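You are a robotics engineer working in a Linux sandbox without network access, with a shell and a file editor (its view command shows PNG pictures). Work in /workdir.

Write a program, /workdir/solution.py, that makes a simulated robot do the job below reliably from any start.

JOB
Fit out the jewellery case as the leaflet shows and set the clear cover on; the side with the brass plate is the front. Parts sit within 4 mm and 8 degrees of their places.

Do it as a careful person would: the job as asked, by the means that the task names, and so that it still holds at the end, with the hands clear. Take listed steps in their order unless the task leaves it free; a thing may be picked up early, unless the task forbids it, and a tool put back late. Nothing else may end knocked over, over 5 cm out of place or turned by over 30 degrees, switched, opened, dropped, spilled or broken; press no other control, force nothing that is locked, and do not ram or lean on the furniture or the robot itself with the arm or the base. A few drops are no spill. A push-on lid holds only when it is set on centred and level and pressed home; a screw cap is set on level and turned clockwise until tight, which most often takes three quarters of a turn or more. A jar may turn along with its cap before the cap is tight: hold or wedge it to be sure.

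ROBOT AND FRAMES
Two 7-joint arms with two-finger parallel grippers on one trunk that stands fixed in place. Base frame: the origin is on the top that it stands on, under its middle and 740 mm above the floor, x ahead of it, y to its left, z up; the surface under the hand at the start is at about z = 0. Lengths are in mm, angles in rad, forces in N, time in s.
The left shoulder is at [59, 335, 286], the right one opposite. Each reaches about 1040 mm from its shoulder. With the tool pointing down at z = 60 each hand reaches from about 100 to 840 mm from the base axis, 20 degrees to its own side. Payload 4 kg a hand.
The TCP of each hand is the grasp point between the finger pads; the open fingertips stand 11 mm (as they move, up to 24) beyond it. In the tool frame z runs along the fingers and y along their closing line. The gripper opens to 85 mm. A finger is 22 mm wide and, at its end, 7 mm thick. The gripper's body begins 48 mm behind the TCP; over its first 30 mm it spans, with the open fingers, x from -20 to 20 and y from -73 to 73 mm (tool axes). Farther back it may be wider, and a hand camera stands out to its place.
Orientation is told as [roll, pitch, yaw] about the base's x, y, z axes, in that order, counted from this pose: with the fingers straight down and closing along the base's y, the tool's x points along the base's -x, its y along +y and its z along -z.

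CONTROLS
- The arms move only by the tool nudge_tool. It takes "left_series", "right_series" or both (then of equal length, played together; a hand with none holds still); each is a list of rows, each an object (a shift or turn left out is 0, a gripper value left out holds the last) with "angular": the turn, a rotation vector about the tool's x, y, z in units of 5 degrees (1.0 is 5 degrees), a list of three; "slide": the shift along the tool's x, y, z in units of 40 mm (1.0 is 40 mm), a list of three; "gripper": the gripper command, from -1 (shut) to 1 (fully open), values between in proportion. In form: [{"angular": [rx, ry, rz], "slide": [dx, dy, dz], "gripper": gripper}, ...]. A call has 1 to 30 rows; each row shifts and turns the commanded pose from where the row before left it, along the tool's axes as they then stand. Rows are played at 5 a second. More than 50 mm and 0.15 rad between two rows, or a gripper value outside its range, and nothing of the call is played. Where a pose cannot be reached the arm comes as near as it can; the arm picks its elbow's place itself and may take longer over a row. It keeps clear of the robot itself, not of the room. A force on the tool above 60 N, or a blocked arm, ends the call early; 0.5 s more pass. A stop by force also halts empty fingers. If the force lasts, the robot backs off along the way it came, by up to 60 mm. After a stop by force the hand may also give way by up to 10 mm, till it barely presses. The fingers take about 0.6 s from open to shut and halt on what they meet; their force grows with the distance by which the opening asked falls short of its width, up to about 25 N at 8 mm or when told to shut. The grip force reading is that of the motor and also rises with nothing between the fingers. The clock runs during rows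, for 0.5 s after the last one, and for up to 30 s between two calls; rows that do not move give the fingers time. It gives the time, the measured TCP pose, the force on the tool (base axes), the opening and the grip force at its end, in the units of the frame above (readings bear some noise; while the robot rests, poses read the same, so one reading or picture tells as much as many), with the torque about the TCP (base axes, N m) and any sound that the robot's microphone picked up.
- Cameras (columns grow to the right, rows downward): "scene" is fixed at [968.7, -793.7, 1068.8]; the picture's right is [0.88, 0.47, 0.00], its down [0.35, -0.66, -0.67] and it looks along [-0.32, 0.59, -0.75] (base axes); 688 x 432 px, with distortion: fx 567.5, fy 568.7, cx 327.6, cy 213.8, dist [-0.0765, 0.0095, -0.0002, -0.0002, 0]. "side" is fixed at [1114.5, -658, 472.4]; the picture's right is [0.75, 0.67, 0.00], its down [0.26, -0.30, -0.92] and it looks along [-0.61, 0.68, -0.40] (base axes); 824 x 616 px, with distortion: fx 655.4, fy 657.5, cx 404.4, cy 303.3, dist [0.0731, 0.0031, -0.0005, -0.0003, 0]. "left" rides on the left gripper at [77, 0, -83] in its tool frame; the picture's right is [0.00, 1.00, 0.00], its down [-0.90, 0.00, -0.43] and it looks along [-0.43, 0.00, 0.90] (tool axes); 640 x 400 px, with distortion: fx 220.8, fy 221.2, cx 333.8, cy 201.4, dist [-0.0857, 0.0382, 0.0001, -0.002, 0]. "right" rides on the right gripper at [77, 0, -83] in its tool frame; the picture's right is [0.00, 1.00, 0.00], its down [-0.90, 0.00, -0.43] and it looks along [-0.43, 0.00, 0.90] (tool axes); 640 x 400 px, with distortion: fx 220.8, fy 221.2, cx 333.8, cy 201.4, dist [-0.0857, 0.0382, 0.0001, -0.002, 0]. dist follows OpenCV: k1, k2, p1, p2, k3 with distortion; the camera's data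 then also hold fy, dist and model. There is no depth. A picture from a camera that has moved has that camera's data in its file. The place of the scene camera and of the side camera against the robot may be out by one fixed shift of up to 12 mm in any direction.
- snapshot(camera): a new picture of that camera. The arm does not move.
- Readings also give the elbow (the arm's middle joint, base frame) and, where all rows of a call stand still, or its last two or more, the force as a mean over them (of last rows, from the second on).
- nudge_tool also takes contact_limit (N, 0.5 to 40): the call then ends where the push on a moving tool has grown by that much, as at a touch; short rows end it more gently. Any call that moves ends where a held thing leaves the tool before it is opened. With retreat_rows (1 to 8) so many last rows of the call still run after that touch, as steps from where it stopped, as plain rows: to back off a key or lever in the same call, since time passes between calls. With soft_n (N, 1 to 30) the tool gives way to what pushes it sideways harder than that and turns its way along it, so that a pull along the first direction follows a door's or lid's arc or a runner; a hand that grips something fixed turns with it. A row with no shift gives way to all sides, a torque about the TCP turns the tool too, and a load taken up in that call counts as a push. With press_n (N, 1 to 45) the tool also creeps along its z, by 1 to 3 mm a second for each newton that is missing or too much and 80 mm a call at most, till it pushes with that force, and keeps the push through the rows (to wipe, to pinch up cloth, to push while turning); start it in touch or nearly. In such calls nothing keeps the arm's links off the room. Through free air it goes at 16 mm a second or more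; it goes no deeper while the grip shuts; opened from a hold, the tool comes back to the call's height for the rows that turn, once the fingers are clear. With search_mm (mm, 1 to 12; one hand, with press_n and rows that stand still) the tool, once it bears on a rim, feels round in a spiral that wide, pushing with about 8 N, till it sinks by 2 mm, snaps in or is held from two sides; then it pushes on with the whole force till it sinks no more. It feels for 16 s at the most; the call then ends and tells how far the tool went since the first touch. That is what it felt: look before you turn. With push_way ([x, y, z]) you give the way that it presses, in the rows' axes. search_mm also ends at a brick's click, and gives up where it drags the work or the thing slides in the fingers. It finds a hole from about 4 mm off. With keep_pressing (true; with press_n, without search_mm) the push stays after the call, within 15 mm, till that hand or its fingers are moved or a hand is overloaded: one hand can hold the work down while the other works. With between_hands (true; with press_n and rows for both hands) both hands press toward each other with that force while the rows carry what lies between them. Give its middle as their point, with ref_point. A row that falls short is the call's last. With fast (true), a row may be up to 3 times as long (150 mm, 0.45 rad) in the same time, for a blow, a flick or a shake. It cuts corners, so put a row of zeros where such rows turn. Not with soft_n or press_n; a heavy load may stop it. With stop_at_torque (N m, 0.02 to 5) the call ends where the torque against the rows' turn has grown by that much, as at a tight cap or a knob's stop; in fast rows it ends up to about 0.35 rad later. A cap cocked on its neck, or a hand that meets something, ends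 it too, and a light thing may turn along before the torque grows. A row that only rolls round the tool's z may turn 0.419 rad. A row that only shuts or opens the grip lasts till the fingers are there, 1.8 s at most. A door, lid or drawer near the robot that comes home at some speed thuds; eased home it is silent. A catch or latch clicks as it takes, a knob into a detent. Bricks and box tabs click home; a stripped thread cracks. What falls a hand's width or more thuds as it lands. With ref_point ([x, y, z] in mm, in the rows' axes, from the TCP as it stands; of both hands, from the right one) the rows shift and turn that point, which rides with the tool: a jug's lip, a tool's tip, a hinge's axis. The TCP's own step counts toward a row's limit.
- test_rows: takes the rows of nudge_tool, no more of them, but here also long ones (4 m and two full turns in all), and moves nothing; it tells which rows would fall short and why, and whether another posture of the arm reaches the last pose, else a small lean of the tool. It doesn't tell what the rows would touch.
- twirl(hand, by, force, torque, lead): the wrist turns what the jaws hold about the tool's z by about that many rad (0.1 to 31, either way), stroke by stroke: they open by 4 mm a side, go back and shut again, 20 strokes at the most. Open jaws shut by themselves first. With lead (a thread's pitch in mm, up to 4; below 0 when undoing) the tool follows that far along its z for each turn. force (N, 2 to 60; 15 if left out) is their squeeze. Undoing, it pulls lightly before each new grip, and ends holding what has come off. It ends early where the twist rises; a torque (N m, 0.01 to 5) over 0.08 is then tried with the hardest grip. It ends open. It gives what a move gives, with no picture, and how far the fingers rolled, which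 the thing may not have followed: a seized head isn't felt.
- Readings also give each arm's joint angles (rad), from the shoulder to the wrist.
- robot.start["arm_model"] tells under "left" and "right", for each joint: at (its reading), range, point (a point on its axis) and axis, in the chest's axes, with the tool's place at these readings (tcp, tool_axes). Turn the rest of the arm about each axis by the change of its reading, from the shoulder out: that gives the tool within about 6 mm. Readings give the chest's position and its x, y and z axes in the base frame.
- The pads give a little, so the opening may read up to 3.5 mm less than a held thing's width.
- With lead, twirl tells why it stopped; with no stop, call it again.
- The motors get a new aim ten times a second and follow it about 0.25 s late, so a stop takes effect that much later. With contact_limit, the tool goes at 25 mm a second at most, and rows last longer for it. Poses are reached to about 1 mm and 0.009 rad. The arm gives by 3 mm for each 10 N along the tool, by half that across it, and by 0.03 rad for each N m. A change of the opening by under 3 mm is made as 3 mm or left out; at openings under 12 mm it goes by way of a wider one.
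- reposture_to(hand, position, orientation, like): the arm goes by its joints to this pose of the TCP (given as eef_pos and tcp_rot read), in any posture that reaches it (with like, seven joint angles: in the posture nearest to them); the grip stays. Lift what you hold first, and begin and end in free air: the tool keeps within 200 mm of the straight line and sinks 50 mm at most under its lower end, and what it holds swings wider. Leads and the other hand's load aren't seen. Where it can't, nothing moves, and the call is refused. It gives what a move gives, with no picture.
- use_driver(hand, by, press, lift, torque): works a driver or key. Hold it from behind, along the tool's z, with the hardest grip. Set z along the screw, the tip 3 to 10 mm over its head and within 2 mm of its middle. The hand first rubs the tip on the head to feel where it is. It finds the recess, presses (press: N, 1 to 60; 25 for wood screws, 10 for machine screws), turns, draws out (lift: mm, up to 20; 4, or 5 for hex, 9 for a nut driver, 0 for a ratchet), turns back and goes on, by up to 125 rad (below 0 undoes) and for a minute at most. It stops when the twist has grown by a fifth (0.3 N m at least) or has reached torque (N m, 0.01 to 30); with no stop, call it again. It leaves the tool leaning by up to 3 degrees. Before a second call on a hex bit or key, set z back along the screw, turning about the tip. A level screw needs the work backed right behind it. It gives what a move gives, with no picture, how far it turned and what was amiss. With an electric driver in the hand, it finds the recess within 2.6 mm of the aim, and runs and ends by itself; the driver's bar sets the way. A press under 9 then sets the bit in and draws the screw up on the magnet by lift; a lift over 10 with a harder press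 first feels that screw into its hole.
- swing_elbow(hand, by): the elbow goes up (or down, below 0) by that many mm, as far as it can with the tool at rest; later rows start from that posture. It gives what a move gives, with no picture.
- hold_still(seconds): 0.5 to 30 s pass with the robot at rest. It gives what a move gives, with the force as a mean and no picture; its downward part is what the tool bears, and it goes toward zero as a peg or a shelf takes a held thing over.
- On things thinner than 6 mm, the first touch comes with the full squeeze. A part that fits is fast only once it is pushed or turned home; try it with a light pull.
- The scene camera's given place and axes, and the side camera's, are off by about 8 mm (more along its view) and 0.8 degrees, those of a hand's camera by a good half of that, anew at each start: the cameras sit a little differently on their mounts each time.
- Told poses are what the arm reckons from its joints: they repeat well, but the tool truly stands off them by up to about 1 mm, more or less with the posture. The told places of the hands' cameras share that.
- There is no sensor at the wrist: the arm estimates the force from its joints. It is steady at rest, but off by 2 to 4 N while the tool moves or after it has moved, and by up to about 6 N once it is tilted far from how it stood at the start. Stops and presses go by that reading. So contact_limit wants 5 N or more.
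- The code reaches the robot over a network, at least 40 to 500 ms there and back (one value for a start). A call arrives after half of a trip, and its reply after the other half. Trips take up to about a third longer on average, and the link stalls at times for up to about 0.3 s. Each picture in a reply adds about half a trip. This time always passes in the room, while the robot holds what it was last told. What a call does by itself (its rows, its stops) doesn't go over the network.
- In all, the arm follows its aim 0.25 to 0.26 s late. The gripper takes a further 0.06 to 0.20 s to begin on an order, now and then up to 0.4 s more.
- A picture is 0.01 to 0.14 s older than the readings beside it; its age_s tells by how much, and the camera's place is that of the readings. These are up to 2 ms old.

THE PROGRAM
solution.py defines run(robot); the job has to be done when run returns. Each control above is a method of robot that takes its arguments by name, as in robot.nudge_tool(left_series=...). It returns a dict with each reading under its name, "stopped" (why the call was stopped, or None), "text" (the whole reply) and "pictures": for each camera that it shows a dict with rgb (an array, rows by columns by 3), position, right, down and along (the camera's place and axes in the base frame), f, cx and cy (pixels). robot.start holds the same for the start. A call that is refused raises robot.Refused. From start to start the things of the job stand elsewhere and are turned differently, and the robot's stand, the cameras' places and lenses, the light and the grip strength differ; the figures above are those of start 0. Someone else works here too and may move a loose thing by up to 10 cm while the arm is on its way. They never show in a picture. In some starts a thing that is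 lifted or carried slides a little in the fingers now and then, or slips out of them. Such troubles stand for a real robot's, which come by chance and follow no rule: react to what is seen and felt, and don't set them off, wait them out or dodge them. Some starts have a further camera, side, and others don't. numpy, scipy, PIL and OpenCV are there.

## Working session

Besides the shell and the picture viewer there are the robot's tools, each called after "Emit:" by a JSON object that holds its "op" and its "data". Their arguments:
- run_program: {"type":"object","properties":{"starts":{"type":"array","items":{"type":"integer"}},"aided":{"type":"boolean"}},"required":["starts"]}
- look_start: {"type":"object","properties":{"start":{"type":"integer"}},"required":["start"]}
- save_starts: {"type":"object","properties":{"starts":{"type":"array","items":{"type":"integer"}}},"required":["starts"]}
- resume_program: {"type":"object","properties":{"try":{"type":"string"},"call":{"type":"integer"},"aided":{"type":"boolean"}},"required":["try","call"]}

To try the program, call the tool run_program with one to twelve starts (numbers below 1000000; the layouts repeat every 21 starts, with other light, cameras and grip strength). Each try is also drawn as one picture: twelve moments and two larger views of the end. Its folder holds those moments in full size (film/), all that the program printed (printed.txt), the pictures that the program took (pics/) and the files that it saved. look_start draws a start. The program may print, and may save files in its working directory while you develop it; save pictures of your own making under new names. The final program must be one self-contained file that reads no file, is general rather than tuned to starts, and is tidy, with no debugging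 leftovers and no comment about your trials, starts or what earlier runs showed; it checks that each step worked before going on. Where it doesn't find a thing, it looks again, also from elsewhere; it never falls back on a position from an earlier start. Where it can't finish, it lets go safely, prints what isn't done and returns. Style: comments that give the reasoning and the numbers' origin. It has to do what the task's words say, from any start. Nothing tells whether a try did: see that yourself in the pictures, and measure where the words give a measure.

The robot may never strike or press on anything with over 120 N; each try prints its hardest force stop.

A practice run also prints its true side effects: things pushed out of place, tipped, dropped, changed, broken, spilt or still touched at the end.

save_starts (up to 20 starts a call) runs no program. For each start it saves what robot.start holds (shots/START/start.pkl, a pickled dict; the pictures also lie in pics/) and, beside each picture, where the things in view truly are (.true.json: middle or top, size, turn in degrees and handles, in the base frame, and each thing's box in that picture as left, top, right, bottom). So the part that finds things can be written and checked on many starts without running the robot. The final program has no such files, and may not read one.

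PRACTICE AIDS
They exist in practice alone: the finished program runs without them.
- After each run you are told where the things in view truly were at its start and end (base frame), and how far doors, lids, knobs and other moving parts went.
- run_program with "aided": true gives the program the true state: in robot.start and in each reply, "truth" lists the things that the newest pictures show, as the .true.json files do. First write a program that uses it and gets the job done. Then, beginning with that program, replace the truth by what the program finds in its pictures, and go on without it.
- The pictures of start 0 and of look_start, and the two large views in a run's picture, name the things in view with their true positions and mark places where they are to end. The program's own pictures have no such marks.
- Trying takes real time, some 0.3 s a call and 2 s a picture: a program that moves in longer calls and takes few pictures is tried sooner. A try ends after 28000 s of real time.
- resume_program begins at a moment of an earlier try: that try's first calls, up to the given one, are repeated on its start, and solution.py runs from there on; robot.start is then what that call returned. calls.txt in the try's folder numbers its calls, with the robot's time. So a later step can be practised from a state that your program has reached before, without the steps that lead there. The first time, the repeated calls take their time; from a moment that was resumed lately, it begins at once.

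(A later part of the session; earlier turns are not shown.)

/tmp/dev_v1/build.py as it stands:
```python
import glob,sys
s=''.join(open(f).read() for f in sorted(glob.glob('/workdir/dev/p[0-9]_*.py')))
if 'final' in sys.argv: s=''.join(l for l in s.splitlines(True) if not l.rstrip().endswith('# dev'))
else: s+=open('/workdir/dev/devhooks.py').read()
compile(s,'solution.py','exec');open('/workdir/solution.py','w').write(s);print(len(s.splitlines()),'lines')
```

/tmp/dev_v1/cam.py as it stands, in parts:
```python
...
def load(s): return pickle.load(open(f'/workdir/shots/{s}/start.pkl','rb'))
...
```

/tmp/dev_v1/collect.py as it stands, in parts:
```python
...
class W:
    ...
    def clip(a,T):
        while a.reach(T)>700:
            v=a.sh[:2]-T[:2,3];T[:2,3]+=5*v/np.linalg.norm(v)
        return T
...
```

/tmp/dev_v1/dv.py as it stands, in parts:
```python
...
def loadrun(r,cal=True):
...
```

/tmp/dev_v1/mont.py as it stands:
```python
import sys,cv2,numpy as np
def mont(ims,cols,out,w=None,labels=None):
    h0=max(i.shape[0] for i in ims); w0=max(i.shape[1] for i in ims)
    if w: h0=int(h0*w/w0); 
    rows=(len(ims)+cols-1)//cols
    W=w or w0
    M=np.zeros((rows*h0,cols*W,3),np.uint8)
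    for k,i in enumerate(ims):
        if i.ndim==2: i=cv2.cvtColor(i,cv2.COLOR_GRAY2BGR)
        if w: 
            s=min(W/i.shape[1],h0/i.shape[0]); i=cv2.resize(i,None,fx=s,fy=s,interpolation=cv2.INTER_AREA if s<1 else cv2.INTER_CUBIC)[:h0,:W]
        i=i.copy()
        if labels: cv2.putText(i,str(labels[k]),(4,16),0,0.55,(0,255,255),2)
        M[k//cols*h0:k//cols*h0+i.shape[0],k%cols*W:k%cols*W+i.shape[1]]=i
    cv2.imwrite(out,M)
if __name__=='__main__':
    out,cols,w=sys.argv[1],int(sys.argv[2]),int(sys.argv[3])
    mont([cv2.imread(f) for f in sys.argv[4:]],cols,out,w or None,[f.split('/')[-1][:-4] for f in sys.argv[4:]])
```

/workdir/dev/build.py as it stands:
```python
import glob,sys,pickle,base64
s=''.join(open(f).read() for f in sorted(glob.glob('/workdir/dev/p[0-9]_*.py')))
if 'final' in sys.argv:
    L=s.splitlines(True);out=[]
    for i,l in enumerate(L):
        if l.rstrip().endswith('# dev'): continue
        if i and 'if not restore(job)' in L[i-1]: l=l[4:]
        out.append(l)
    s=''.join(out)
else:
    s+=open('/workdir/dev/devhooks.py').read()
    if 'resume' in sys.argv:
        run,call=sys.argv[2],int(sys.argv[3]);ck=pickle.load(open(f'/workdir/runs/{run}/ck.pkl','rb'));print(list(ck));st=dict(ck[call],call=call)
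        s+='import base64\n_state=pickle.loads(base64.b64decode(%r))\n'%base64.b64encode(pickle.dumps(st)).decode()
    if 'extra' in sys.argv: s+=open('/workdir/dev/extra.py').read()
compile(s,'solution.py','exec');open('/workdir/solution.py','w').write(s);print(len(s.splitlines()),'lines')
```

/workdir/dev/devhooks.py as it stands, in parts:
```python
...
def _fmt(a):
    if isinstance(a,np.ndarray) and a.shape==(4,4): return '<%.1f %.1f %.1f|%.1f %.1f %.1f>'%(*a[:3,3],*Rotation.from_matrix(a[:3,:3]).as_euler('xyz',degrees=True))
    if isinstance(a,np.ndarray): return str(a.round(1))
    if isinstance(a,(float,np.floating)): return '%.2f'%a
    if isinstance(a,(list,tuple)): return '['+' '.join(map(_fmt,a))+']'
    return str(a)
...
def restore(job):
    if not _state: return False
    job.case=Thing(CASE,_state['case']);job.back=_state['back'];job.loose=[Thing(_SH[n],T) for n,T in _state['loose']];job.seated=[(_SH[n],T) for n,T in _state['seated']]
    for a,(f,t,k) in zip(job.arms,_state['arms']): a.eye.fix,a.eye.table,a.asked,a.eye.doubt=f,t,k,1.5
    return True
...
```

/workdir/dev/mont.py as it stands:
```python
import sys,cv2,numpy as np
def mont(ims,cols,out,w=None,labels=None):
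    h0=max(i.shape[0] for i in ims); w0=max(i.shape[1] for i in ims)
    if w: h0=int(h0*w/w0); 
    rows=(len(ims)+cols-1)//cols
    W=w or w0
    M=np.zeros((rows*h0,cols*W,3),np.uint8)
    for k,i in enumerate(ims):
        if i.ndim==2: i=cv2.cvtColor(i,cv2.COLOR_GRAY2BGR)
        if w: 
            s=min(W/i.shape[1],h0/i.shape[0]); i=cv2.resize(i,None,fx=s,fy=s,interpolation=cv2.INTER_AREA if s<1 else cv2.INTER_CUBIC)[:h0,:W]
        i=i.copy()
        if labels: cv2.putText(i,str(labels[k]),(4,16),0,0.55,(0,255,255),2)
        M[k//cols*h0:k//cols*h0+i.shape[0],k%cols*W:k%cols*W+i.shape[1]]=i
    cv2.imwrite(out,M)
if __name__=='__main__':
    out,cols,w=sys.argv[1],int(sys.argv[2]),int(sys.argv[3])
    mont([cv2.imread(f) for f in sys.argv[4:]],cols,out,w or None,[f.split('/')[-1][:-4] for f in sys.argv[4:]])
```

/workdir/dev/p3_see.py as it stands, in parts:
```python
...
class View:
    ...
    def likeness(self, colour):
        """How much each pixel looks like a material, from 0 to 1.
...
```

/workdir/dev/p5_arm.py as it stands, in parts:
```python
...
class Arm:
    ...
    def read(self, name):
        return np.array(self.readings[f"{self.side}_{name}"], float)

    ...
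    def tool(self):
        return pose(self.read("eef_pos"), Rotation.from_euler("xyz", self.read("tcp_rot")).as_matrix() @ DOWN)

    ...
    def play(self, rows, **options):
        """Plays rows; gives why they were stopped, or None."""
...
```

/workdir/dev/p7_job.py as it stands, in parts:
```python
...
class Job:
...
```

```bash
cd /workdir; grep -v " pic s" runs/012_start2/log.txt | cut -c1-210 | awk 'NR>0' | sed -n '1,22p;100,175p'
```

```text
32 84s calibrated right 0.85 <1.1 2.8 -4.2|-0.2 0.1 0.1> <530.6 8.2 -0.1|0.0 -0.0 0.8> ERR(1 0 -0|-0 tilt 0/0)
43 119s calibrated left 0.88 <-0.4 -1.9 3.2|0.2 0.2 -0.1> <529.8 7.5 -0.0|0.1 -0.1 0.7> ERR(-0 -1 -0|-0 tilt 0/0)
43 119s gold [-0.01 0.87] back 278.00
43 138s found long divider <342.6 251.6 18.0|-0.0 -0.0 88.8> ERR(-1 1 0|-0 tilt 0/0)
43 138s found short divider <492.9 213.6 18.0|-0.0 0.0 178.5> ERR(-0 1 0|-1 tilt 0/0)
43 138s found short divider <491.7 162.5 18.0|0.0 -0.0 178.6> ERR(-0 -0 0|-0 tilt 0/0)
43 138s found short divider <494.0 263.0 18.0|0.0 0.0 178.4> ERR(-0 0 0|-1 tilt 0/0)
43 138s found ring roll <560.0 -253.8 24.4|0.0 0.0 90.5> ERR(0 0 -1|1 tilt 0/0)
43 138s found ring roll <515.2 -391.1 24.4|0.0 0.0 16.3> ERR(0 -0 -1|-1 tilt 0/0)
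43 138s found ring roll <607.7 -347.5 23.6|5.1 11.2 19.1> ERR(1 1 1|-1 tilt 12/13)
43 138s found ring roll <541.2 -169.2 24.4|-0.0 0.0 61.7> ERR(0 1 -1|1 tilt 0/0)
43 138s found ring cone <494.9 -284.2 6.0|-0.0 0.0 -0.1> ERR(-0 1 -1|-0 tilt 0/0)
43 138s found watch pillow <449.6 334.1 24.4|0.0 -0.0 88.9> ERR(-1 0 -1|-0 tilt 0/0)
43 138s found watch pillow <532.8 319.0 24.4|0.0 -0.0 37.8> ERR(-0 -0 -1|-0 tilt 0/0)
43 138s found cover <382.8 -284.1 5.5|0.1 0.0 90.2> ERR(1 1 -1|0 tilt 0/0)
43 138s ==== 0 long divider
47 162s inspect long divider <342.7 250.1 18.0|0.0 0.0 88.8> 0.87 was <342.6 251.6 18.0|-0.0 -0.0 88.8> ERR(-1 -1 0|-0 tilt 0/0)
51 173s gripped long divider 3.90 20.3 aim <342.2 224.6 41.5|180.0 -0.0 -91.2> off <0.4 0.4 -0.4|0.0 0.2 0.1> [ 2.8 -1.3  0.9]
52 175s   in hand 0.96 moved <-0.1 0.8 0.0|0.0 0.0 -0.5> ERR(-1 -1 0|-1 tilt 0/0)
54 184s   case 0.93 <-0.3 0.7 0.5|0.1 -0.1 0.1> ERR(0 -1 1|-0 tilt 0/0)
54 184s   held 0.98 <-0.1 -0.2 -0.0|0.0 0.0 -0.2> loose 0.97 <0.1 0.1 2.0|0.0 1.5 0.1> ERR(0 -1 1|-1 tilt 0/0)
54 184s   miss <0.8 -1.0 19.1|-0.4 0.1 -0.4>
176 452s ==== 6 ring roll
180 463s inspect ring roll <515.3 -390.3 24.4|-0.0 0.0 17.9> 0.83 was <515.2 -391.1 24.4|0.0 0.0 16.3> ERR(0 1 -1|1 tilt 0/0)
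184 472s gripped ring roll 45.20 23.6 aim <515.3 -390.3 53.4|180.0 -0.0 -72.1> off <0.7 0.0 -0.6|0.1 0.2 0.1> [-0.7 -0.1 -0.2]
185 473s   in hand 0.98 moved <0.8 1.0 -0.0|0.0 -0.0 -0.9> ERR(-0 2 -1|0 tilt 0/0)
187 484s   case 0.73 <0.7 0.1 -0.1|0.0 -0.0 -0.1> ERR(0 -0 0|-0 tilt 0/0)
187 484s   held 0.88 <0.1 -0.0 0.0|-0.0 -0.0 -0.0> loose 0.97 <0.2 -1.0 2.0|0.2 0.0 0.1> ERR(0 0 -1|0 tilt 0/0)
187 484s   miss <-0.3 -0.9 20.6|-0.4 0.0 0.2>
189 487s   case 0.69 <0.1 0.6 -1.5|0.0 -0.1 0.1> ERR(0 -1 -1|-0 tilt 0/0)
189 487s   held 0.91 <0.4 0.0 0.0|-0.0 0.0 0.0> loose 0.99 <0.3 -0.7 1.3|0.3 0.0 0.0> ERR(0 -0 -1|-0 tilt 0/0)
189 487s   miss <0.9 -0.3 1.4|-0.0 0.0 0.1>
190 500s STOP stopped in row 25 (right hand): the force on the tool changed by as much as was asked; the commanded pose now lies on the row's line, as far along as the tool got <452.9 56.0 59.7|-179.7 -0.1 91.7
190 500s   inserted, short by 0.46 [-0.9 -0.7  1.7] 45.20
198 513s   case 0.78 <-0.5 0.3 -0.2|0.2 0.0 -0.0> ERR(1 -1 -2|-0 tilt 0/0)
198 513s   check 0.75 <-0.3 -0.1 1.8|-0.2 0.1 0.6> 1.90 ERR(1 -0 -0|0 tilt 0/0)
198 513s ==== 7 ring roll
202 523s inspect ring roll <607.3 -347.2 22.6|7.4 12.6 20.7> 0.82 was <607.7 -347.5 23.6|5.1 11.2 19.1> ERR(0 1 -0|1 tilt 15/13)
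206 533s gripped ring roll 45.20 23.8 aim <614.5 -348.4 50.7|167.3 7.2 -70.9> off <-0.8 -0.1 0.7|-0.3 -0.0 0.4> [-0.6  0.3  0.8]
207 535s   in hand 0.73 moved <0.8 1.0 -0.0|0.0 -0.0 0.2> ERR(-0 2 -0|1 tilt 15/13)
209 547s   case 0.61 <1.7 -0.9 0.9|-0.2 0.0 0.0> ERR(-1 -0 -1|-0 tilt 0/0)
209 547s   held 0.96 <0.2 -0.4 -0.0|-0.0 0.0 -0.3> loose 0.97 <0.2 -1.0 2.9|-2.9 0.0 -0.5> ERR(0 0 -1|1 tilt 0/3)
209 547s   miss <-2.0 -0.3 19.3|-0.1 0.0 -0.3>
211 550s   case 0.71 <-1.3 -0.2 -0.3|0.0 -0.1 0.0> ERR(0 0 -1|-0 tilt 0/0)
211 550s   held 0.79 <0.4 -0.4 -0.0|-0.0 0.0 -0.2> loose 0.93 <0.1 -1.0 2.8|-2.5 0.0 -0.6> ERR(-0 -0 -1|1 tilt 0/3)
211 550s   miss <1.9 0.2 0.6|-0.1 0.2 0.3>
212 562s STOP stopped in row 22 (right hand): the force on the tool changed by as much as was asked; the commanded pose now lies on the row's line, as far along as the tool got <454.1 24.2 59.2|179.8 0.6 90.5> 
212 562s   inserted, short by 0.58 [-0.6 -1.1  0.3] 45.20
220 575s   case 0.88 <-0.9 -0.0 1.0|0.0 0.3 -0.2> ERR(1 0 -0|-0 tilt 0/0)
220 575s   check 0.76 <-0.3 1.3 -1.1|-6.9 -0.3 -0.6> 4.21 ERR(1 -1 -2|0 tilt 7/0)
220 575s ==== 8 ring cone
224 585s inspect ring cone <495.0 -284.0 6.0|0.0 0.0 0.2> 0.81 was <494.9 -284.2 6.0|-0.0 0.0 -0.1> ERR(0 1 -1|0 tilt 0/0)
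228 594s gripped ring cone 20.30 23.7 aim <495.0 -284.0 52.5|-180.0 0.0 0.2> off <-0.3 0.8 0.3|-0.2 0.0 -0.2> [0.2 1.7 1.1]
229 595s   in hand 0.89 moved <-0.8 0.7 -0.0|-0.0 -0.0 -0.3> ERR(-1 1 -1|-0 tilt 0/0)
231 602s   case 0.76 <0.4 -0.6 0.1|-0.1 -0.1 -0.2> ERR(1 1 0|-1 tilt 0/0)
231 602s   held 0.75 <0.0 0.5 -0.0|0.0 -0.0 -0.2> loose 0.68 <-1.4 0.2 2.7|-0.0 1.4 0.1> ERR(-1 2 -1|-0 tilt 0/0)
231 602s   miss <1.3 0.7 21.2|0.0 -0.1 0.1>
233 605s   case 0.76 <0.4 0.1 -0.1|-0.0 -0.0 0.2> ERR(1 1 -0|-0 tilt 0/0)
233 605s   held 0.86 <0.0 -0.0 0.0|0.0 -0.0 0.1> loose 0.90 <0.6 -0.0 1.6|-0.0 0.7 0.2> ERR(-0 0 -0|-0 tilt 0/0)
233 605s   miss <0.2 -0.8 -0.7|-0.0 -0.1 0.3>
234 613s STOP stopped in row 27 (right hand): the force on the tool changed by as much as was asked; the commanded pose now lies on the row's line, as far along as the tool got <607.1 42.5 57.8|179.8 -0.1 0.7> 
234 613s   inserted, short by -0.80 [-0.4  0.2  1.1] 20.30
242 623s   case 0.88 <0.4 -0.0 -0.4|0.0 -0.1 0.2> ERR(0 1 -1|-0 tilt 0/0)
242 623s   check 0.01 <1.1 0.4 0.7|0.0 -0.1 -0.4> 1.51 ERR(0 1 -0|0 tilt 0/0)
242 623s ==== 9 watch pillow
247 634s inspect watch pillow <448.7 332.3 24.4|0.0 -0.0 88.6> 0.44 was <449.6 334.1 24.4|0.0 -0.0 88.9> ERR(-0 -1 -1|-0 tilt 0/0)
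247 635s   again <448.7 332.3 24.4|0.0 -0.0 88.6> 0.44 ERR(-0 -1 -1|-0 tilt 0/0)
247 635s TROUBLE the watch pillow is not where it was
267 672s   case 0.44 <-13.0 -5.3 -0.2|-0.0 -0.1 -0.8> ERR(-34 -35 -0|90 tilt 0/0)
267 672s Traceback (most recent call last):
  File "solution.py", line 1150, in run
    job.advance(*STEPS[len(job.seated)])
    ~~~~~~~~~~~^^^^^^^^^^^^^^^^^^^^^^^^^
  File "solution.py", line 1115, in advance
    self.inspect(move.arm, thing, thing.T @ move.grip.T)
    ~~~~~~~~~~~~^^^^^^^^^^^^^^^^^^^^^^^^^^^^^^^^^^^^^^^^
  File "solution.py", line 952, in inspect
    raise Trouble(f"the {thing.shape.name} is not where it was")
<run_path>.Trouble: the watch pillow is not where it was

During handling of the above exception, another exception occurred:

Traceback (most recent call last):
  File "solution.py", line 1215, in run
    try: _run(Rec())
         ~~~~^^^^^^^
  File "solution.py", line 1155, in run
    job.recover()
    ~~~~~~~~~~~^^
  File "solution.py", line 1138, in recover
    self.track_case(nearest_views(views, (x, y, 20), 4))
    ~~~~~~~~~~~~~~~^^^^^^^^^^^^^^^^^^^^^^^^^^^^^^^^^^^^^
  File "solution.py", line 925, in track_case
    raise Trouble("the case is not where it was")
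<run_path>.Trouble: the case is not where it was

267 672s end
```

```bash
cd /workdir; grep -E "short by|check|TROUBLE|not there|miss" runs/012_start2/log.txt | cut -c1-150 | head -32; echo; grep -vE " pic s|  case |found|  File|~~" runs/012_start3/log.txt | sed 's/the force on the tool changed.*got//' | cut -c1-200 | sed -n '3,200p' | grep -vE "inspect|gripped|in hand"
```

```text
54 184s   miss <0.8 -1.0 19.1|-0.4 0.1 -0.4>
56 187s   miss <0.6 -0.6 -0.1|0.1 0.0 0.2>
57 197s   inserted, short by -0.50 [ 1.9  1.3 -1.1] 3.90
65 210s   check 0.91 <-0.9 0.1 -0.2|0.0 0.0 0.1> 0.97 ERR(-0 -0 0|-0 tilt 0/0)
76 236s   miss <-2.2 0.2 20.6|-0.2 -0.1 0.1>
78 238s   miss <0.3 -0.1 0.3|-0.0 0.3 0.2>
79 247s   inserted, short by -0.24 [ 1.8 -0.1 -0.4] 3.90
87 257s   check 0.99 <0.4 -0.3 -0.0|0.0 0.0 -0.2> 0.63 ERR(-2 -1 0|-0 tilt 0/0)
98 277s   miss <-1.4 0.0 21.1|-0.3 0.2 0.2>
100 280s   miss <0.4 0.7 -0.2|0.4 0.0 -0.2>
101 288s   inserted, short by -0.25 [ 3.1 -0.3  0.9] 3.90
109 297s   check 0.94 <-0.0 -0.4 -0.4|0.0 0.0 0.1> 0.66 ERR(-1 -0 0|-0 tilt 0/0)
120 323s   miss <-1.5 -0.1 21.4|-0.2 0.2 0.0>
122 325s   miss <0.4 0.0 -1.1|0.3 0.1 0.1>
123 337s   inserted, short by -0.21 [ 2.8 -0.1 -0.1] 3.90
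131 351s   check 0.97 <0.3 -0.5 0.0|0.1 0.1 -0.0> 0.58 ERR(-1 -1 0|-0 tilt 0/0)
143 385s   miss <0.9 1.5 19.4|-0.1 0.3 -1.1>
145 388s   miss <-0.0 -0.8 0.5|0.0 -0.2 0.4>
146 397s   inserted, short by -3.13 [ 0.8 -1.3  1.6] 45.20
154 407s   check 0.83 <0.2 0.4 1.2|2.0 -1.8 0.2> 2.78 ERR(-1 1 1|0 tilt 3/0)
165 429s   miss <-1.0 -0.6 19.2|0.1 0.3 0.0>
167 431s   miss <-0.8 -0.1 -0.1|0.0 0.3 0.1>
168 439s   inserted, short by -0.30 [-0.2  0.3  1.9] 44.90
176 452s   check 0.80 <0.7 -0.1 -0.2|-0.0 -0.1 0.6> 0.90 ERR(1 0 -0|0 tilt 0/0)
187 484s   miss <-0.3 -0.9 20.6|-0.4 0.0 0.2>
189 487s   miss <0.9 -0.3 1.4|-0.0 0.0 0.1>
190 500s   inserted, short by 0.46 [-0.9 -0.7  1.7] 45.20
198 513s   check 0.75 <-0.3 -0.1 1.8|-0.2 0.1 0.6> 1.90 ERR(1 -0 -0|0 tilt 0/0)
209 547s   miss <-2.0 -0.3 19.3|-0.1 0.0 -0.3>
211 550s   miss <1.9 0.2 0.6|-0.1 0.2 0.3>
212 562s   inserted, short by 0.58 [-0.6 -1.1  0.3] 45.20
220 575s   check 0.76 <-0.3 1.3 -1.1|-6.9 -0.3 -0.6> 4.21 ERR(1 -1 -2|0 tilt 7/0)

39 126s gold [-0.02 None] back 384.00
39 147s ==== 0 long divider
50 199s   held 0.94 <-0.5 -0.0 0.0|-0.0 -0.0 0.0> loose 0.80 <4.0 0.1 0.7|-0.0 -7.3 -0.0> ERR(0 -1 -0|0 tilt 0/0)
50 199s   miss <1.3 0.1 18.3|-0.1 -0.3 -0.1>
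52 203s   held 0.97 <0.0 -0.0 0.0|-0.0 -0.0 0.0> loose 0.99 <-0.6 0.2 0.8|-0.0 -1.1 -0.2> ERR(0 -1 -0|0 tilt 0/0)
52 203s   miss <0.6 0.2 0.6|-0.0 0.3 -0.0>
53 213s STOP stopped in row 25 (left hand):  <546.7 153.3 47.4|179.8 -0.1 -83.8> 3.90 [-0.3  0.2  1.2]
53 213s   inserted, short by -0.40 [-0.3  0.2  1.2] 3.90
61 228s   check 0.95 <-0.2 0.5 0.1|-0.1 -0.0 -0.1> 0.65 ERR(0 -0 0|0 tilt 0/0)
61 228s ==== 1 short divider
72 252s   held 0.99 <0.0 0.0 0.0|0.0 0.0 -0.1> loose 1.00 <0.8 0.0 2.2|-0.0 -1.2 -0.1> ERR(1 -0 -0|-0 tilt 0/0)
72 252s   miss <-1.5 0.1 19.2|-0.0 -0.0 -0.5>
74 256s   held 1.00 <0.1 -0.0 -0.0|-0.0 -0.0 -0.1> loose 0.96 <2.5 0.0 2.6|-0.0 -1.6 -0.1> ERR(0 -0 0|0 tilt 0/0)
74 256s   miss <0.2 0.6 0.1|-0.1 -0.0 0.1>
75 263s STOP stopped in row 23 (left hand):  <524.5 175.6 57.6|179.9 0.2 6.3> 3.90 [-0.5 -0.4  0.2]
75 263s   inserted, short by 10.35 [-0.5 -0.4  0.2] 3.90
76 265s TROUBLE the short divider did not go in
78 273s STOP stopped in row 11 (left hand):  <575.1 380.1 41.2|179.8 0.1 0.3> 3.90 [-0.8  0.4  1.7]
101 342s ==== 1 short divider
112 390s   held 1.00 <0.0 -0.0 0.0|0.0 -0.0 -0.1> loose 1.00 <0.4 0.0 -0.7|-0.0 -7.9 -0.1> ERR(0 -1 0|0 tilt 0/0)
112 390s   miss <0.2 -0.1 20.5|-0.3 0.1 -0.2>
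114 393s   held 1.00 <0.1 -0.0 0.0|0.0 -0.0 -0.0> loose 1.00 <1.1 0.0 2.4|-0.0 -1.9 -0.1> ERR(1 -0 0|-0 tilt 0/0)
114 393s   miss <0.1 0.6 0.1|0.2 -0.1 0.4>
115 401s STOP stopped in row 28 (left hand):  <524.5 175.8 47.3|-179.7 -0.1 6.0> 3.90 [-0.7  0.   1.6]
115 401s   inserted, short by 0.16 [-0.7  0.   1.6] 3.90
123 413s   check 0.98 <0.9 -0.1 0.4|0.2 0.0 -0.3> 1.09 ERR(1 -1 0|0 tilt 0/0)
123 413s ==== 2 short divider
134 435s   held 0.97 <0.0 0.1 0.0|-0.0 0.0 0.1> loose 0.99 <-0.6 0.0 0.5|0.0 5.5 0.0> ERR(1 -1 -0|1 tilt 0/1)
134 435s   miss <0.8 -0.4 18.7|0.3 0.4 0.2>
136 439s   held 0.99 <-0.1 0.1 -0.0|-0.0 0.0 0.0> loose 0.99 <-1.4 0.0 2.7|0.0 2.0 0.1> ERR(1 0 0|1 tilt 0/0)
136 439s   miss <-0.5 0.2 -0.1|0.1 -0.1 0.2>
137 452s STOP stopped in row 28 (left hand):  <519.6 226.7 48.5|179.8 0.2 6.0> 3.90 [-0.3 -0.1  1.9]
137 452s   inserted, short by -0.79 [-0.3 -0.1  1.9] 3.90
145 468s   check 0.91 <-0.3 0.1 0.4|-0.1 -0.0 -0.2> 0.57 ERR(-0 -0 0|0 tilt 0/0)
145 468s ==== 3 short divider
156 498s   held 1.00 <0.1 0.1 -0.0|-0.0 0.0 0.0> loose 0.99 <-2.7 -0.0 2.9|0.0 1.7 -0.0> ERR(1 0 -1|0 tilt 0/0)
156 498s   miss <0.3 0.8 20.4|0.2 -0.1 0.1>
158 502s   held 1.00 <-0.2 0.1 -0.0|-0.0 0.0 0.1> loose 0.96 <-2.1 0.0 3.0|0.0 2.4 0.0> ERR(1 -1 -1|0 tilt 0/0)
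158 502s   miss <-0.2 -0.9 0.0|0.2 -0.0 0.1>
159 515s STOP stopped in row 28 (left hand):  <531.0 125.1 46.6|-179.7 0.0 6.1> 3.90 [-0.2  0.3  1.1]
159 515s   inserted, short by -0.85 [-0.2  0.3  1.1] 3.90
167 530s   check 0.95 <-0.4 0.3 0.3|-0.1 0.0 -0.1> 0.69 ERR(0 -0 0|0 tilt 0/0)
167 530s ==== 4 ring roll
179 568s   held 0.78 <-0.3 -0.1 0.0|-0.0 0.0 -0.3> loose 0.94 <0.1 -1.1 1.8|-0.4 -0.0 -0.0> ERR(-2 -0 -1|-0 tilt 0/0)
179 568s   miss <-0.2 -1.3 19.6|0.1 0.1 -0.4>
181 574s   held 0.77 <-0.2 -0.2 -0.0|-0.0 -0.0 0.1> loose 0.91 <-0.2 -0.4 1.0|-1.8 -0.0 -0.0> ERR(-1 -0 -0|-0 tilt 0/0)
181 574s   miss <-0.0 0.3 1.1|-0.1 -0.2 0.5>
182 585s STOP stopped in row 26 (right hand):  <491.9 197.6 59.1|180.0 0.1 6.3> 44.90 [1.7 0.3 1.8]
182 585s   inserted, short by -0.56 [1.7 0.3 1.8] 44.90
190 600s   check 0.82 <-0.3 -0.1 0.7|-1.2 1.4 -0.3> 1.73 ERR(-1 -0 1|-0 tilt 2/0)
190 600s ==== 5 ring roll
202 628s   held 0.91 <0.3 -0.2 0.0|-0.0 -0.0 0.1> loose 0.94 <0.3 -0.5 0.9|-0.8 0.0 -0.3> ERR(-0 -1 0|0 tilt 0/1)
202 628s   miss <1.6 0.4 19.8|-0.1 0.2 -0.1>
204 631s   held 0.89 <0.1 -0.1 -0.0|-0.0 -0.0 0.1> loose 0.89 <0.1 0.1 -0.2|-0.9 0.0 0.1> ERR(0 -1 -0|0 tilt 0/1)
204 632s   miss <-0.6 0.3 0.4|-0.1 0.1 -0.1>
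205 639s STOP stopped in row 22 (left hand):  <522.7 201.7 59.3|-179.8 0.4 5.6> 44.90 [-0.2 -0.5  0.9]
205 639s   inserted, short by -0.23 [-0.2 -0.5  0.9] 44.90
213 651s   check 0.70 <0.5 0.5 0.3|0.0 -0.1 -0.7> 1.11 ERR(-0 0 -0|-0 tilt 0/0)
213 651s ==== 6 ring roll
225 679s   held 0.82 <1.1 -0.6 0.0|-0.0 0.0 -0.2> loose 0.95 <1.1 -1.2 1.6|-0.8 0.0 -0.1> ERR(-2 0 0|0 tilt 0/0)
225 679s   miss <0.3 -1.0 19.0|-0.2 0.2 0.0>
227 684s   held 0.79 <0.5 -0.5 0.0|0.0 -0.0 -0.4> loose 0.95 <0.7 -1.1 1.5|-0.7 -0.0 -0.1> ERR(-2 0 -0|0 tilt 0/1)
227 684s   miss <-1.4 -0.1 -0.7|0.2 -0.1 -0.2>
228 693s STOP stopped in row 25 (right hand):  <503.6 97.4 60.7|-179.9 0.0 6.1> 44.90 [ 0.9 -1.8  2.1]
228 693s   inserted, short by -0.42 [ 0.9 -1.8  2.1] 44.90
236 711s   check 0.92 <1.3 -0.1 0.0|-0.1 -0.1 -0.9> 1.62 ERR(-1 0 -0|-1 tilt 0/0)
236 711s ==== 7 ring roll
244 730s relay 37 32 102.33 [right <604.0 -0.0 21.0|90.0 0.0 90.0> <733.8 -127.4 30.1|180.0 -0.0 -17.5> <604.0 0.0 36.1|180.0 -0.0 -0.0>]
251 753s STOP stopped in row 11 (right hand):  <604.3 1.2 36.3|179.9 0.0 -0.1> 44.90 [-0.1 -0.9  2. ]
253 756s ==== 7 ring roll
262 774s relay 32 27 101.82 [left <504.0 380.0 21.0|90.0 0.0 90.0> <603.4 1.6 36.1|180.0 -0.0 -0.5> <504.0 380.0 36.1|180.0 -0.0 -0.0>]
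270 805s STOP stopped in row 11 (left hand):  <503.9 378.8 35.9|179.7 0.1 -0.4> 44.90 [0.4 1.1 1.1]
272 809s ==== 7 ring roll
281 827s relay 23 21 100.96 [left <604.0 -0.0 21.0|90.0 0.0 90.0> <504.6 378.4 36.1|180.0 0.0 -0.3> <604.0 0.0 36.1|180.0 -0.0 -0.0>]
288 848s STOP stopped in row 11 (left hand):  <603.5 -1.3 36.0|-179.9 0.1 0.1> 44.90 [0.8 0.6 0.5]
290 852s ==== 7 ring roll
299 875s relay 31 19 101.82 [left <504.0 380.0 21.0|90.0 0.0 90.0> <601.5 -1.7 36.1|-180.0 -0.0 -0.4> <504.0 380.0 36.1|180.0 -0.0 -0.0>]
307 905s STOP stopped in row 10 (left hand):  <505.4 380.2 40.9|179.9 0.2 0.1> 44.90 [-0.6  0.3  1.3]
309 908s ==== 7 ring roll
318 931s relay 22 21 100.96 [left <604.0 -0.0 21.0|90.0 0.0 90.0> <506.3 379.4 36.1|180.0 -0.0 0.1> <604.0 0.0 36.1|180.0 -0.0 -0.0>]
325 961s STOP stopped in row 11 (left hand):  <604.5 -1.5 36.2|-179.9 -0.1 -0.2> 44.90 [-1.  1.  1.]
327 966s ==== 7 ring roll
336 993s relay 30 25 101.81 [left <504.0 380.0 21.0|90.0 0.0 90.0> <604.3 -2.5 36.1|-180.0 0.0 -1.1> <504.0 380.0 36.1|180.0 -0.0 -0.0>]
342 1020s STOP stopped in row 13 (left hand): the held thing left the tool; the commanded pose is now the measured one <502.9 381.0 61.7|180.0 -0.1 -0.7> 33.10 [ 0.  -0.6  0.7]
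342 1020s TROUBLE the left arm was stopped in row 13 (left hand): the held thing left the tool; the commanded pose is now the measured one
352 1067s not there <-84.9 -0.2 2.4|-0.1 1.1 -0.3> joint angles: [0.054, 0.857, -1.356, 1.112, 0.86, 1.71, -1.134]
right_elbow: [373.9, -323.8, 566.0]
right hand out of reach, approached as far as the arm can: row 3 (row 3: the arm would meet the other arm; short by 40.0 mm and 0.0 rad)
right joints allow a turn about the tool's z of: [0.175, -0.524]
chest position: [-0.1, 0.1, 285.9]
chest axes: [[1.0, 0.0, 0.0], [0.0, 1.0, 0.0], [0.0, 0.0, 1.0]]
353 1069s not there <-84.6 -0.3 2.3|0.0 1.1 -0.5> int angles: [0.052, 0.857, -1.358, 1.112, 0.86, 1.71, -1.129]
right_elbow: [373.9, -323.8, 566.0]
right hand out of reach, approached as far as the arm can: row 1 (row 1: the arm would meet the other arm; short by 43.0 mm and 0.017 rad)
right joints allow a turn about the tool's z of: [0.175, -0.524]
chest position: [-0.1, 0.1, 285.9]
chest axes: [[1.0, 0.0, 0.0], [0.0, 1.0, 0.0], [0.0, 0.0, 1.0]]
354 1072s not there <-84.6 -0.3 2.4|0.0 1.1 -0.5> int angles: [0.052, 0.857, -1.358, 1.112, 0.86, 1.71, -1.129]
right_elbow: [373.9, -323.8, 566.0]
right hand out of reach, approached as far as the arm can: row 1 (row 1: the arm would meet the other arm; short by 42.0 mm and 0.017 rad)
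right joints allow a turn about the tool's z of: [0.175, -0.524]
chest position: [-0.1, 0.1, 285.9]
chest axes: [[1.0, 0.0, 0.0], [0.0, 1.0, 0.0], [0.0, 0.0, 1.0]]
354 1072s Traceback (most recent call last):
    job.advance(*STEPS[len(job.seated)])
    self.set_down(move.arm, move.goal)
    self.travel(arm, shift(z=25) @ T)
    arm.go(up, out, arm.at_height(goal, height), goal)
    raise Trouble(f"the {self.side} arm was {stopped}")
<run_path>.Trouble: the left arm was stopped in row 13 (left hand): the held thing left the tool; the commanded pose is now the measured one

During handling of the above exception, another exception occurred:

Traceback (most recent call last):
<run_path>.Trouble: the right arm fell short of its goal

354 1072s end
```

```bash
cd /workdir; grep " pic s" runs/012_start2/log.txt | tail -5; cat > dev/t17.py <<'E'
exec(open('/workdir/dev/dv.py').read())
V,eyes,truth=loadrun(sys.argv[1]);ims=[]
for a in sys.argv[2:]:
    k,c=a.split(':');v=V[int(k)]
    r,b,l=v.ratios
    ims+=[v.rgb[:,:,::-1].astype(np.uint8),(255*v.likeness(c)).astype(np.uint8),np.clip(np.dstack([128+200*b,200+100*l,128+200*r]),0,255).astype(np.uint8)]
mont(ims,3,'/workdir/v/a.png')
E
cd dev; python3 - <<'E'
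import pickle
d=pickle.load(open('/workdir/runs/012_start2/data.pkl','rb'));print(len(d['pics']))
E
```

```text
247 635s     pic s074 view 91
267 672s     pic s075 view 92
267 672s     pic s076 view 93
267 672s     pic s077 view 96
267 672s     pic s078 view 97
100
```

```bash
cd /workdir/dev; python3 t17.py 012_start2 88:white 89:white 90:pink 91:pink
```

```text
(no output)
```

View /workdir/v/a.png

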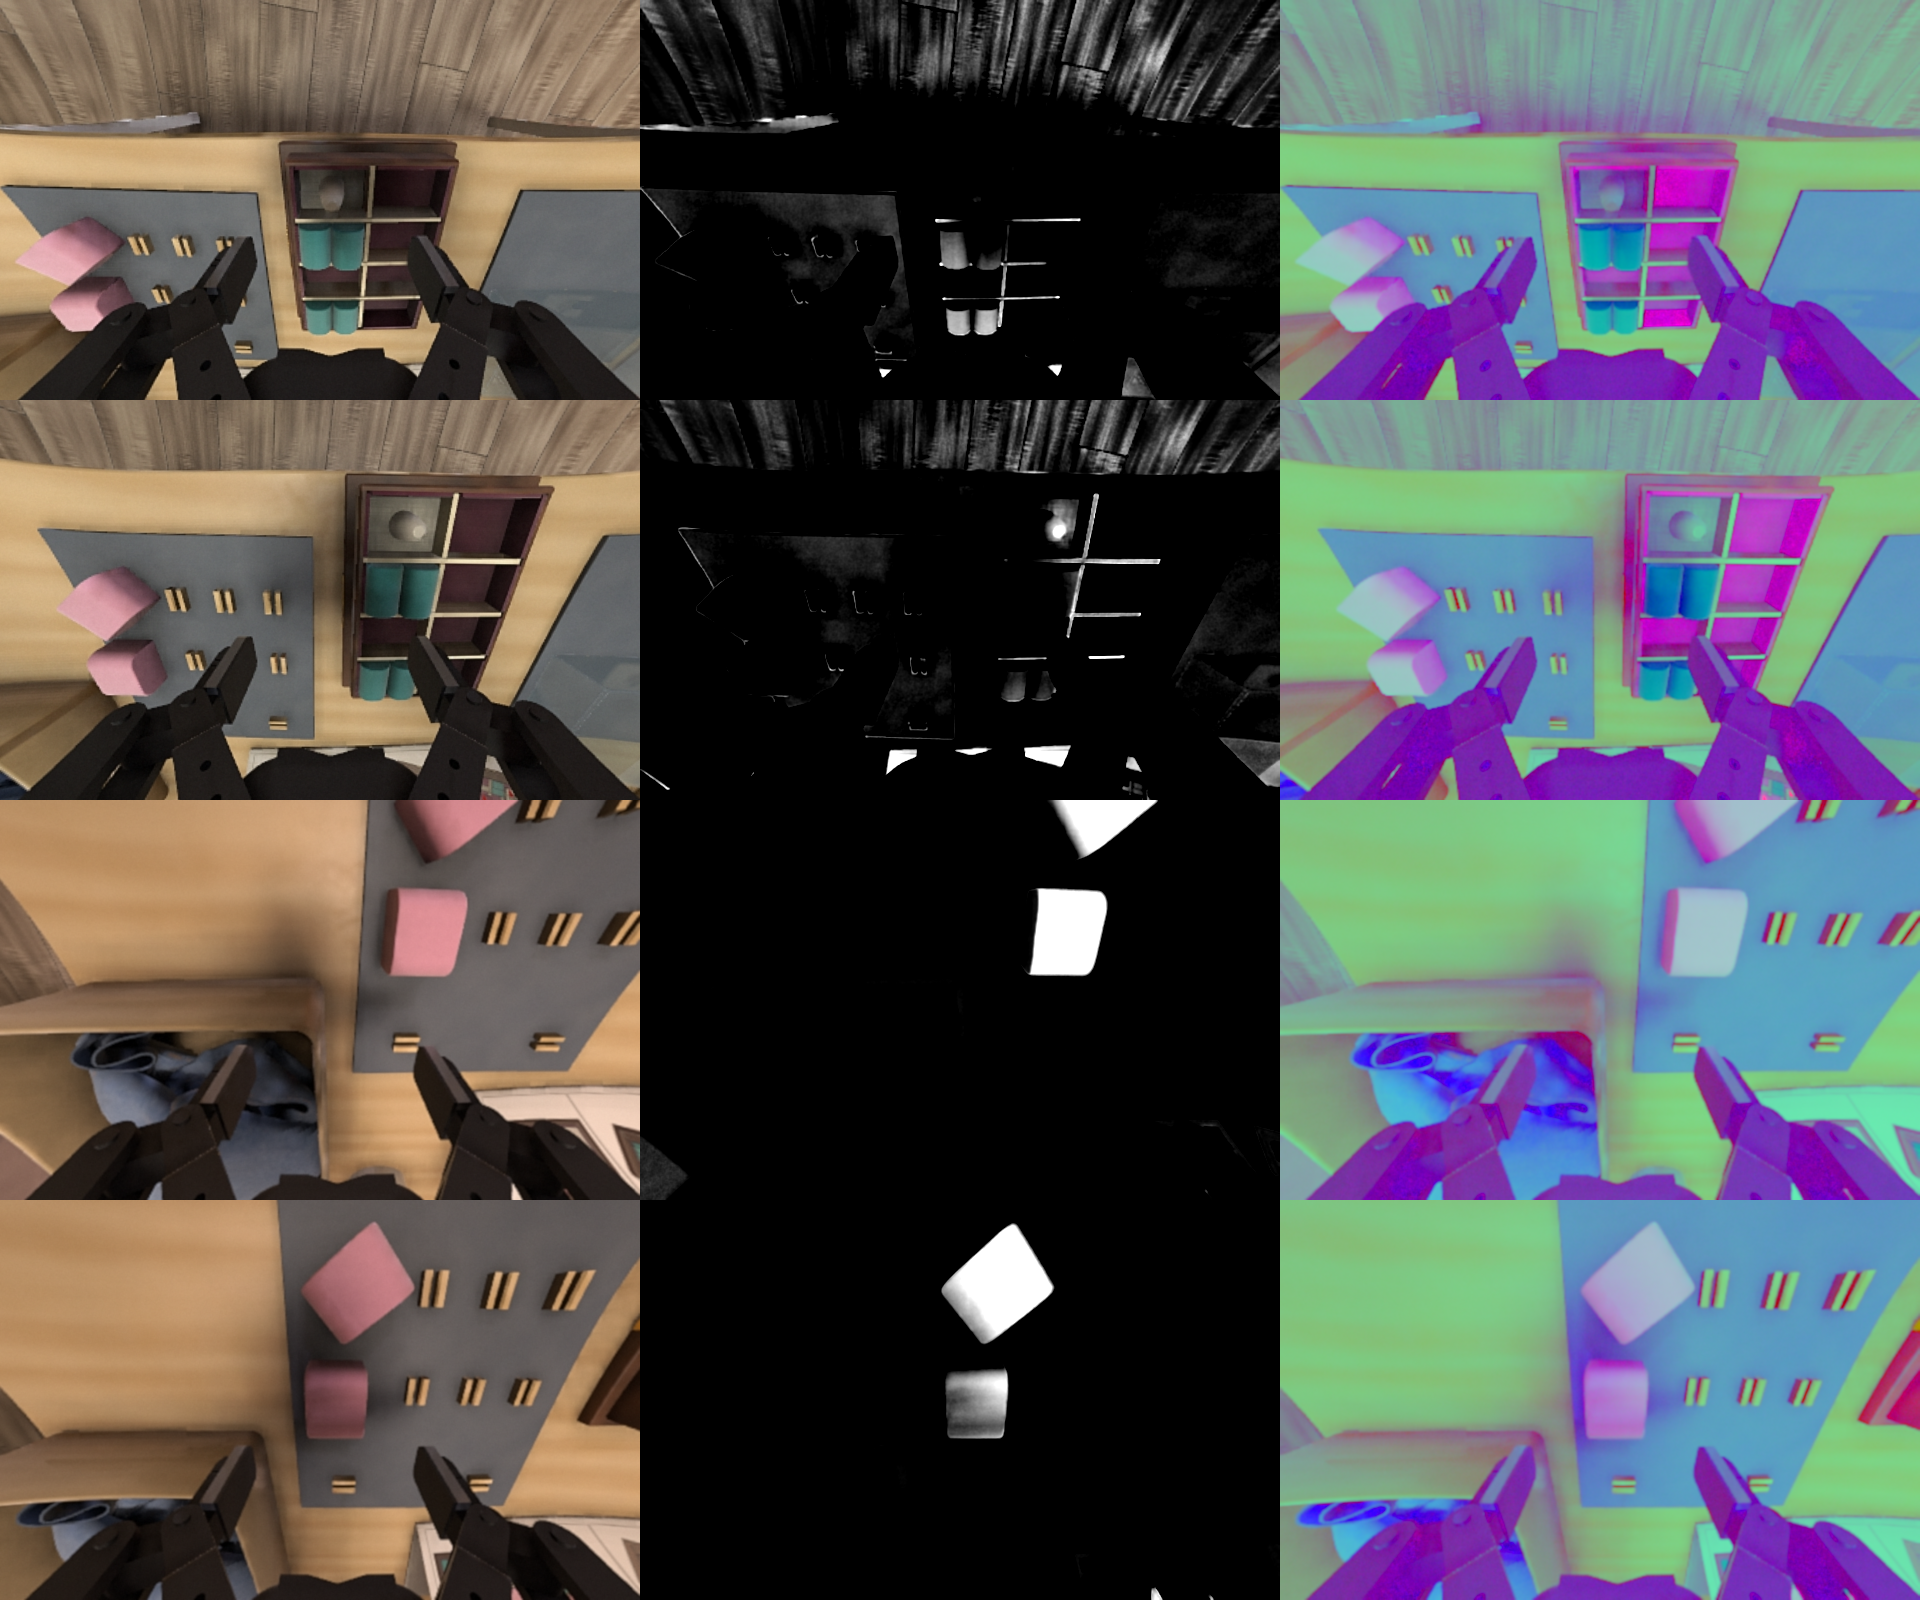

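```bash
cd /workdir; grep -E "^(7[1-9]|11[3-6]) .* pic s" runs/012_start3/log.txt; cd dev; python3 - <<'E'
import pickle,cv2,numpy as np
from mont import mont
d=pickle.load(open('/workdir/runs/012_start3/data.pkl','rb'))['pics']
import re
L=[(int(l.split()[0]),int(l.split()[-1])) for l in open('/workdir/runs/012_start3/log.txt') if ' pic s' in l]
k=dict(L)
def c(i,x0,y0,w,h,z): return cv2.resize((255*(d[i]['rgb'][y0:y0+h,x0:x0+w,::-1]/255)**.7).astype(np.uint8),None,fx=z,fy=z,interpolation=cv2.INTER_CUBIC)
a=[k[76],k[116]]
for i in a: print([t for t in d[i]['truth'] if 'divider' in t['name'] and 'rack' not in t['name']][:4])
ins=[v for c_,v in L if 62<c_<68]
print(ins)
mont([c(a[0],220,40,230,320,3),c(a[1],220,40,230,320,3),c(ins[0],220,40,230,320,3)],3,'/workdir/v/a.png')
E
```

```text
72 252s     pic s012 view 27
74 256s     pic s013 view 28
76 265s     pic s014 view 29
114 393s     pic s019 view 42
116 403s     pic s020 view 43
[{'name': 'long divider', 'centre': [544.0, 178.0, 24.0], 'size': [205.0, 4.0, 24.0], 'yaw': -84.0, 'tilt': 0, 'foot_top_z': [12.0, 36.0]}, {'name': 'short divider', 'centre': [544.0, 178.0, 34.0], 'size': [135.0, 4.0, 24.0], 'yaw': -174.0, 'tilt': 0, 'foot_top_z': [22.0, 46.0]}, {'name': 'short divider', 'centre': [595.0, 430.0, 18.0], 'size': [135.0, 4.0, 24.0], 'yaw': -180.0, 'tilt': 0, 'foot_top_z': [6.0, 30.0]}, {'name': 'short divider', 'centre': [595.0, 480.0, 18.0], 'size': [135.0, 4.0, 24.0], 'yaw': -180.0, 'tilt': 0, 'foot_top_z': [6.0, 30.0]}]
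[{'name': 'long divider', 'centre': [544.0, 178.0, 24.0], 'size': [205.0, 4.0, 24.0], 'yaw': -84.0, 'tilt': 0, 'foot_top_z': [12.0, 36.0]}, {'name': 'short divider', 'centre': [544.0, 178.0, 24.0], 'size': [135.0, 4.0, 24.0], 'yaw': -174.0, 'tilt': 0, 'foot_top_z': [12.0, 36.0]}, {'name': 'short divider', 'centre': [595.0, 430.0, 18.0], 'size': [135.0, 4.0, 24.0], 'yaw': 180.0, 'tilt': 0, 'foot_top_z': [6.0, 30.0]}, {'name': 'short divider', 'centre': [595.0, 480.0, 18.0], 'size': [135.0, 4.0, 24.0], 'yaw': 180.0, 'tilt': 0, 'foot_top_z': [6.0, 30.0]}]
[24, 25]
```

View /workdir/v/a.png

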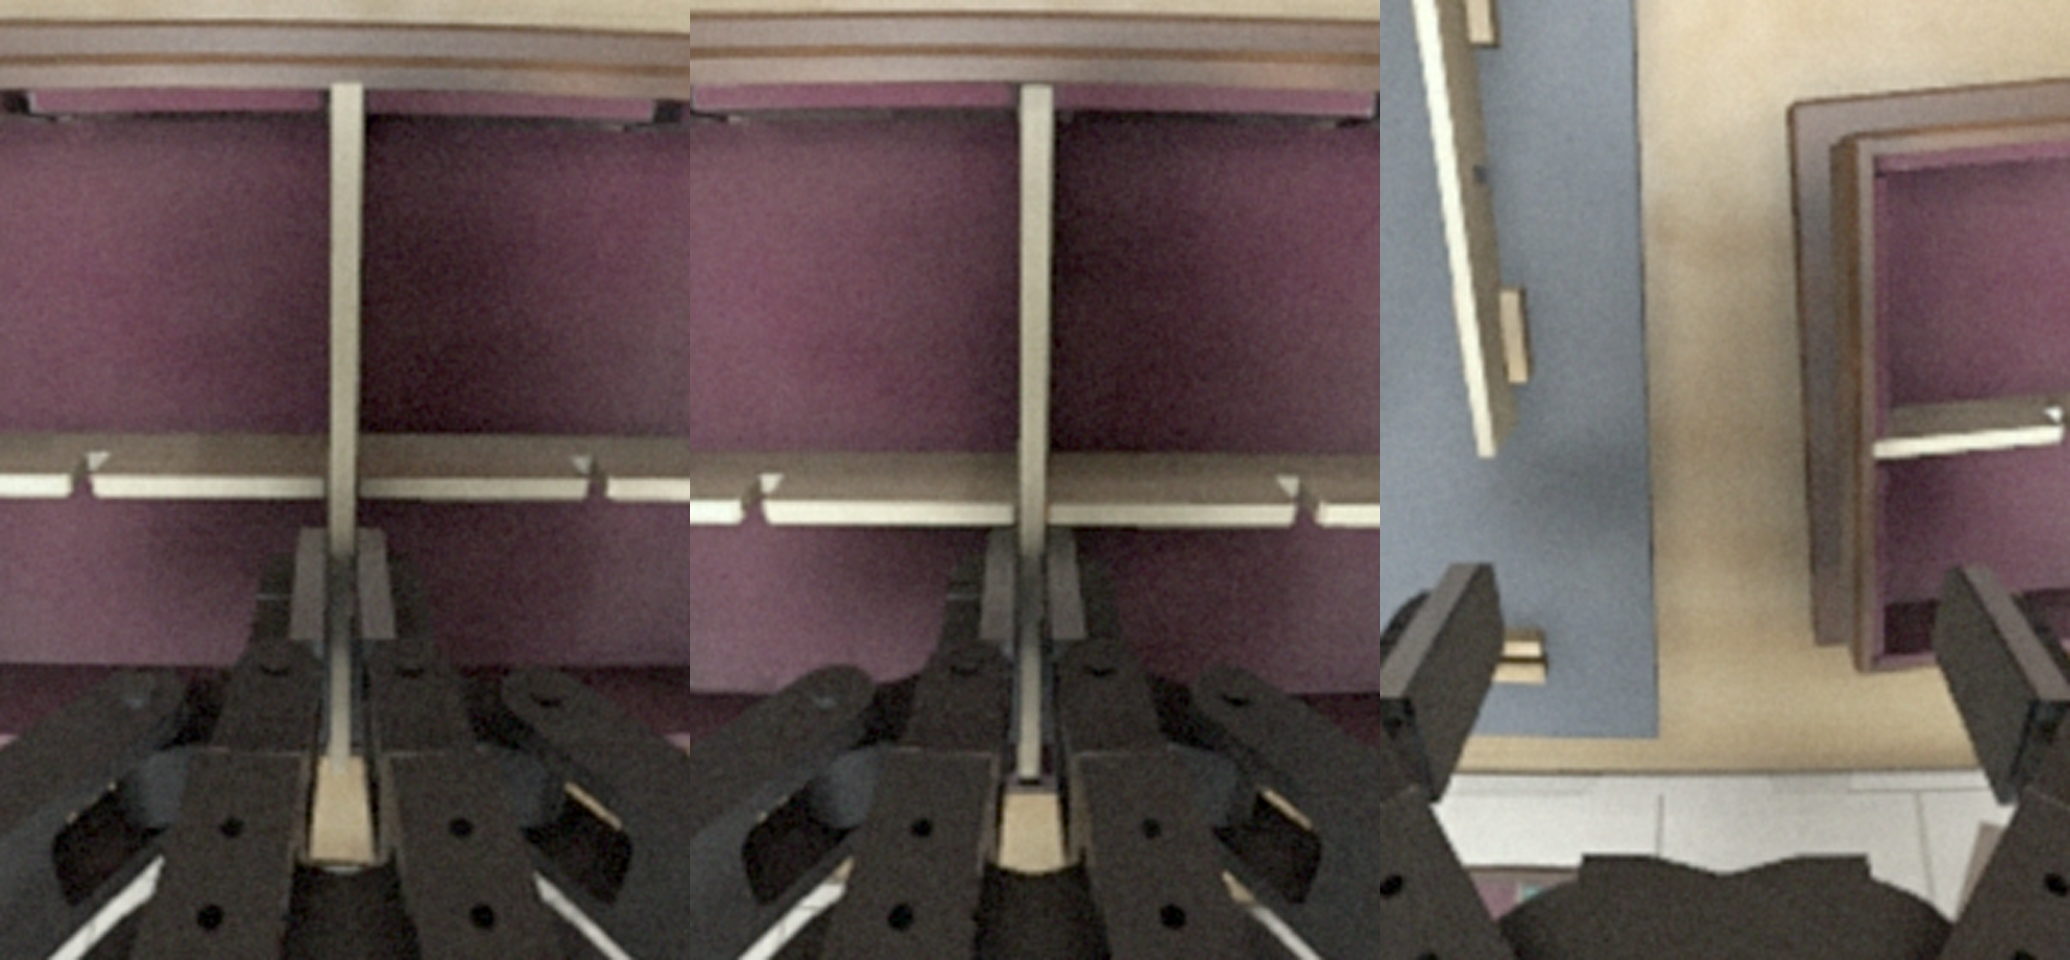

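```bash
cd /workdir; cat > dev/extra.py <<'E'
def _run(robot):
    job=Job(robot);restore(job);arm=job.left;arm.asked=0
    print(_fmt(arm.tool))
    arm.play([{}]*5,press_n=9,search_mm=2,push_way=(-arm.tool[2,:3]).tolist())
    print(_fmt(arm.tool),arm.readings['text'][-700:],arm.read('ft_force'))
E
python3 dev/build.py resume 012_start3 61 extra
```

```text
[39, 61, 101, 123, 145, 167, 190, 213, 236, 253, 272, 290, 309, 327]
1226 lines
```

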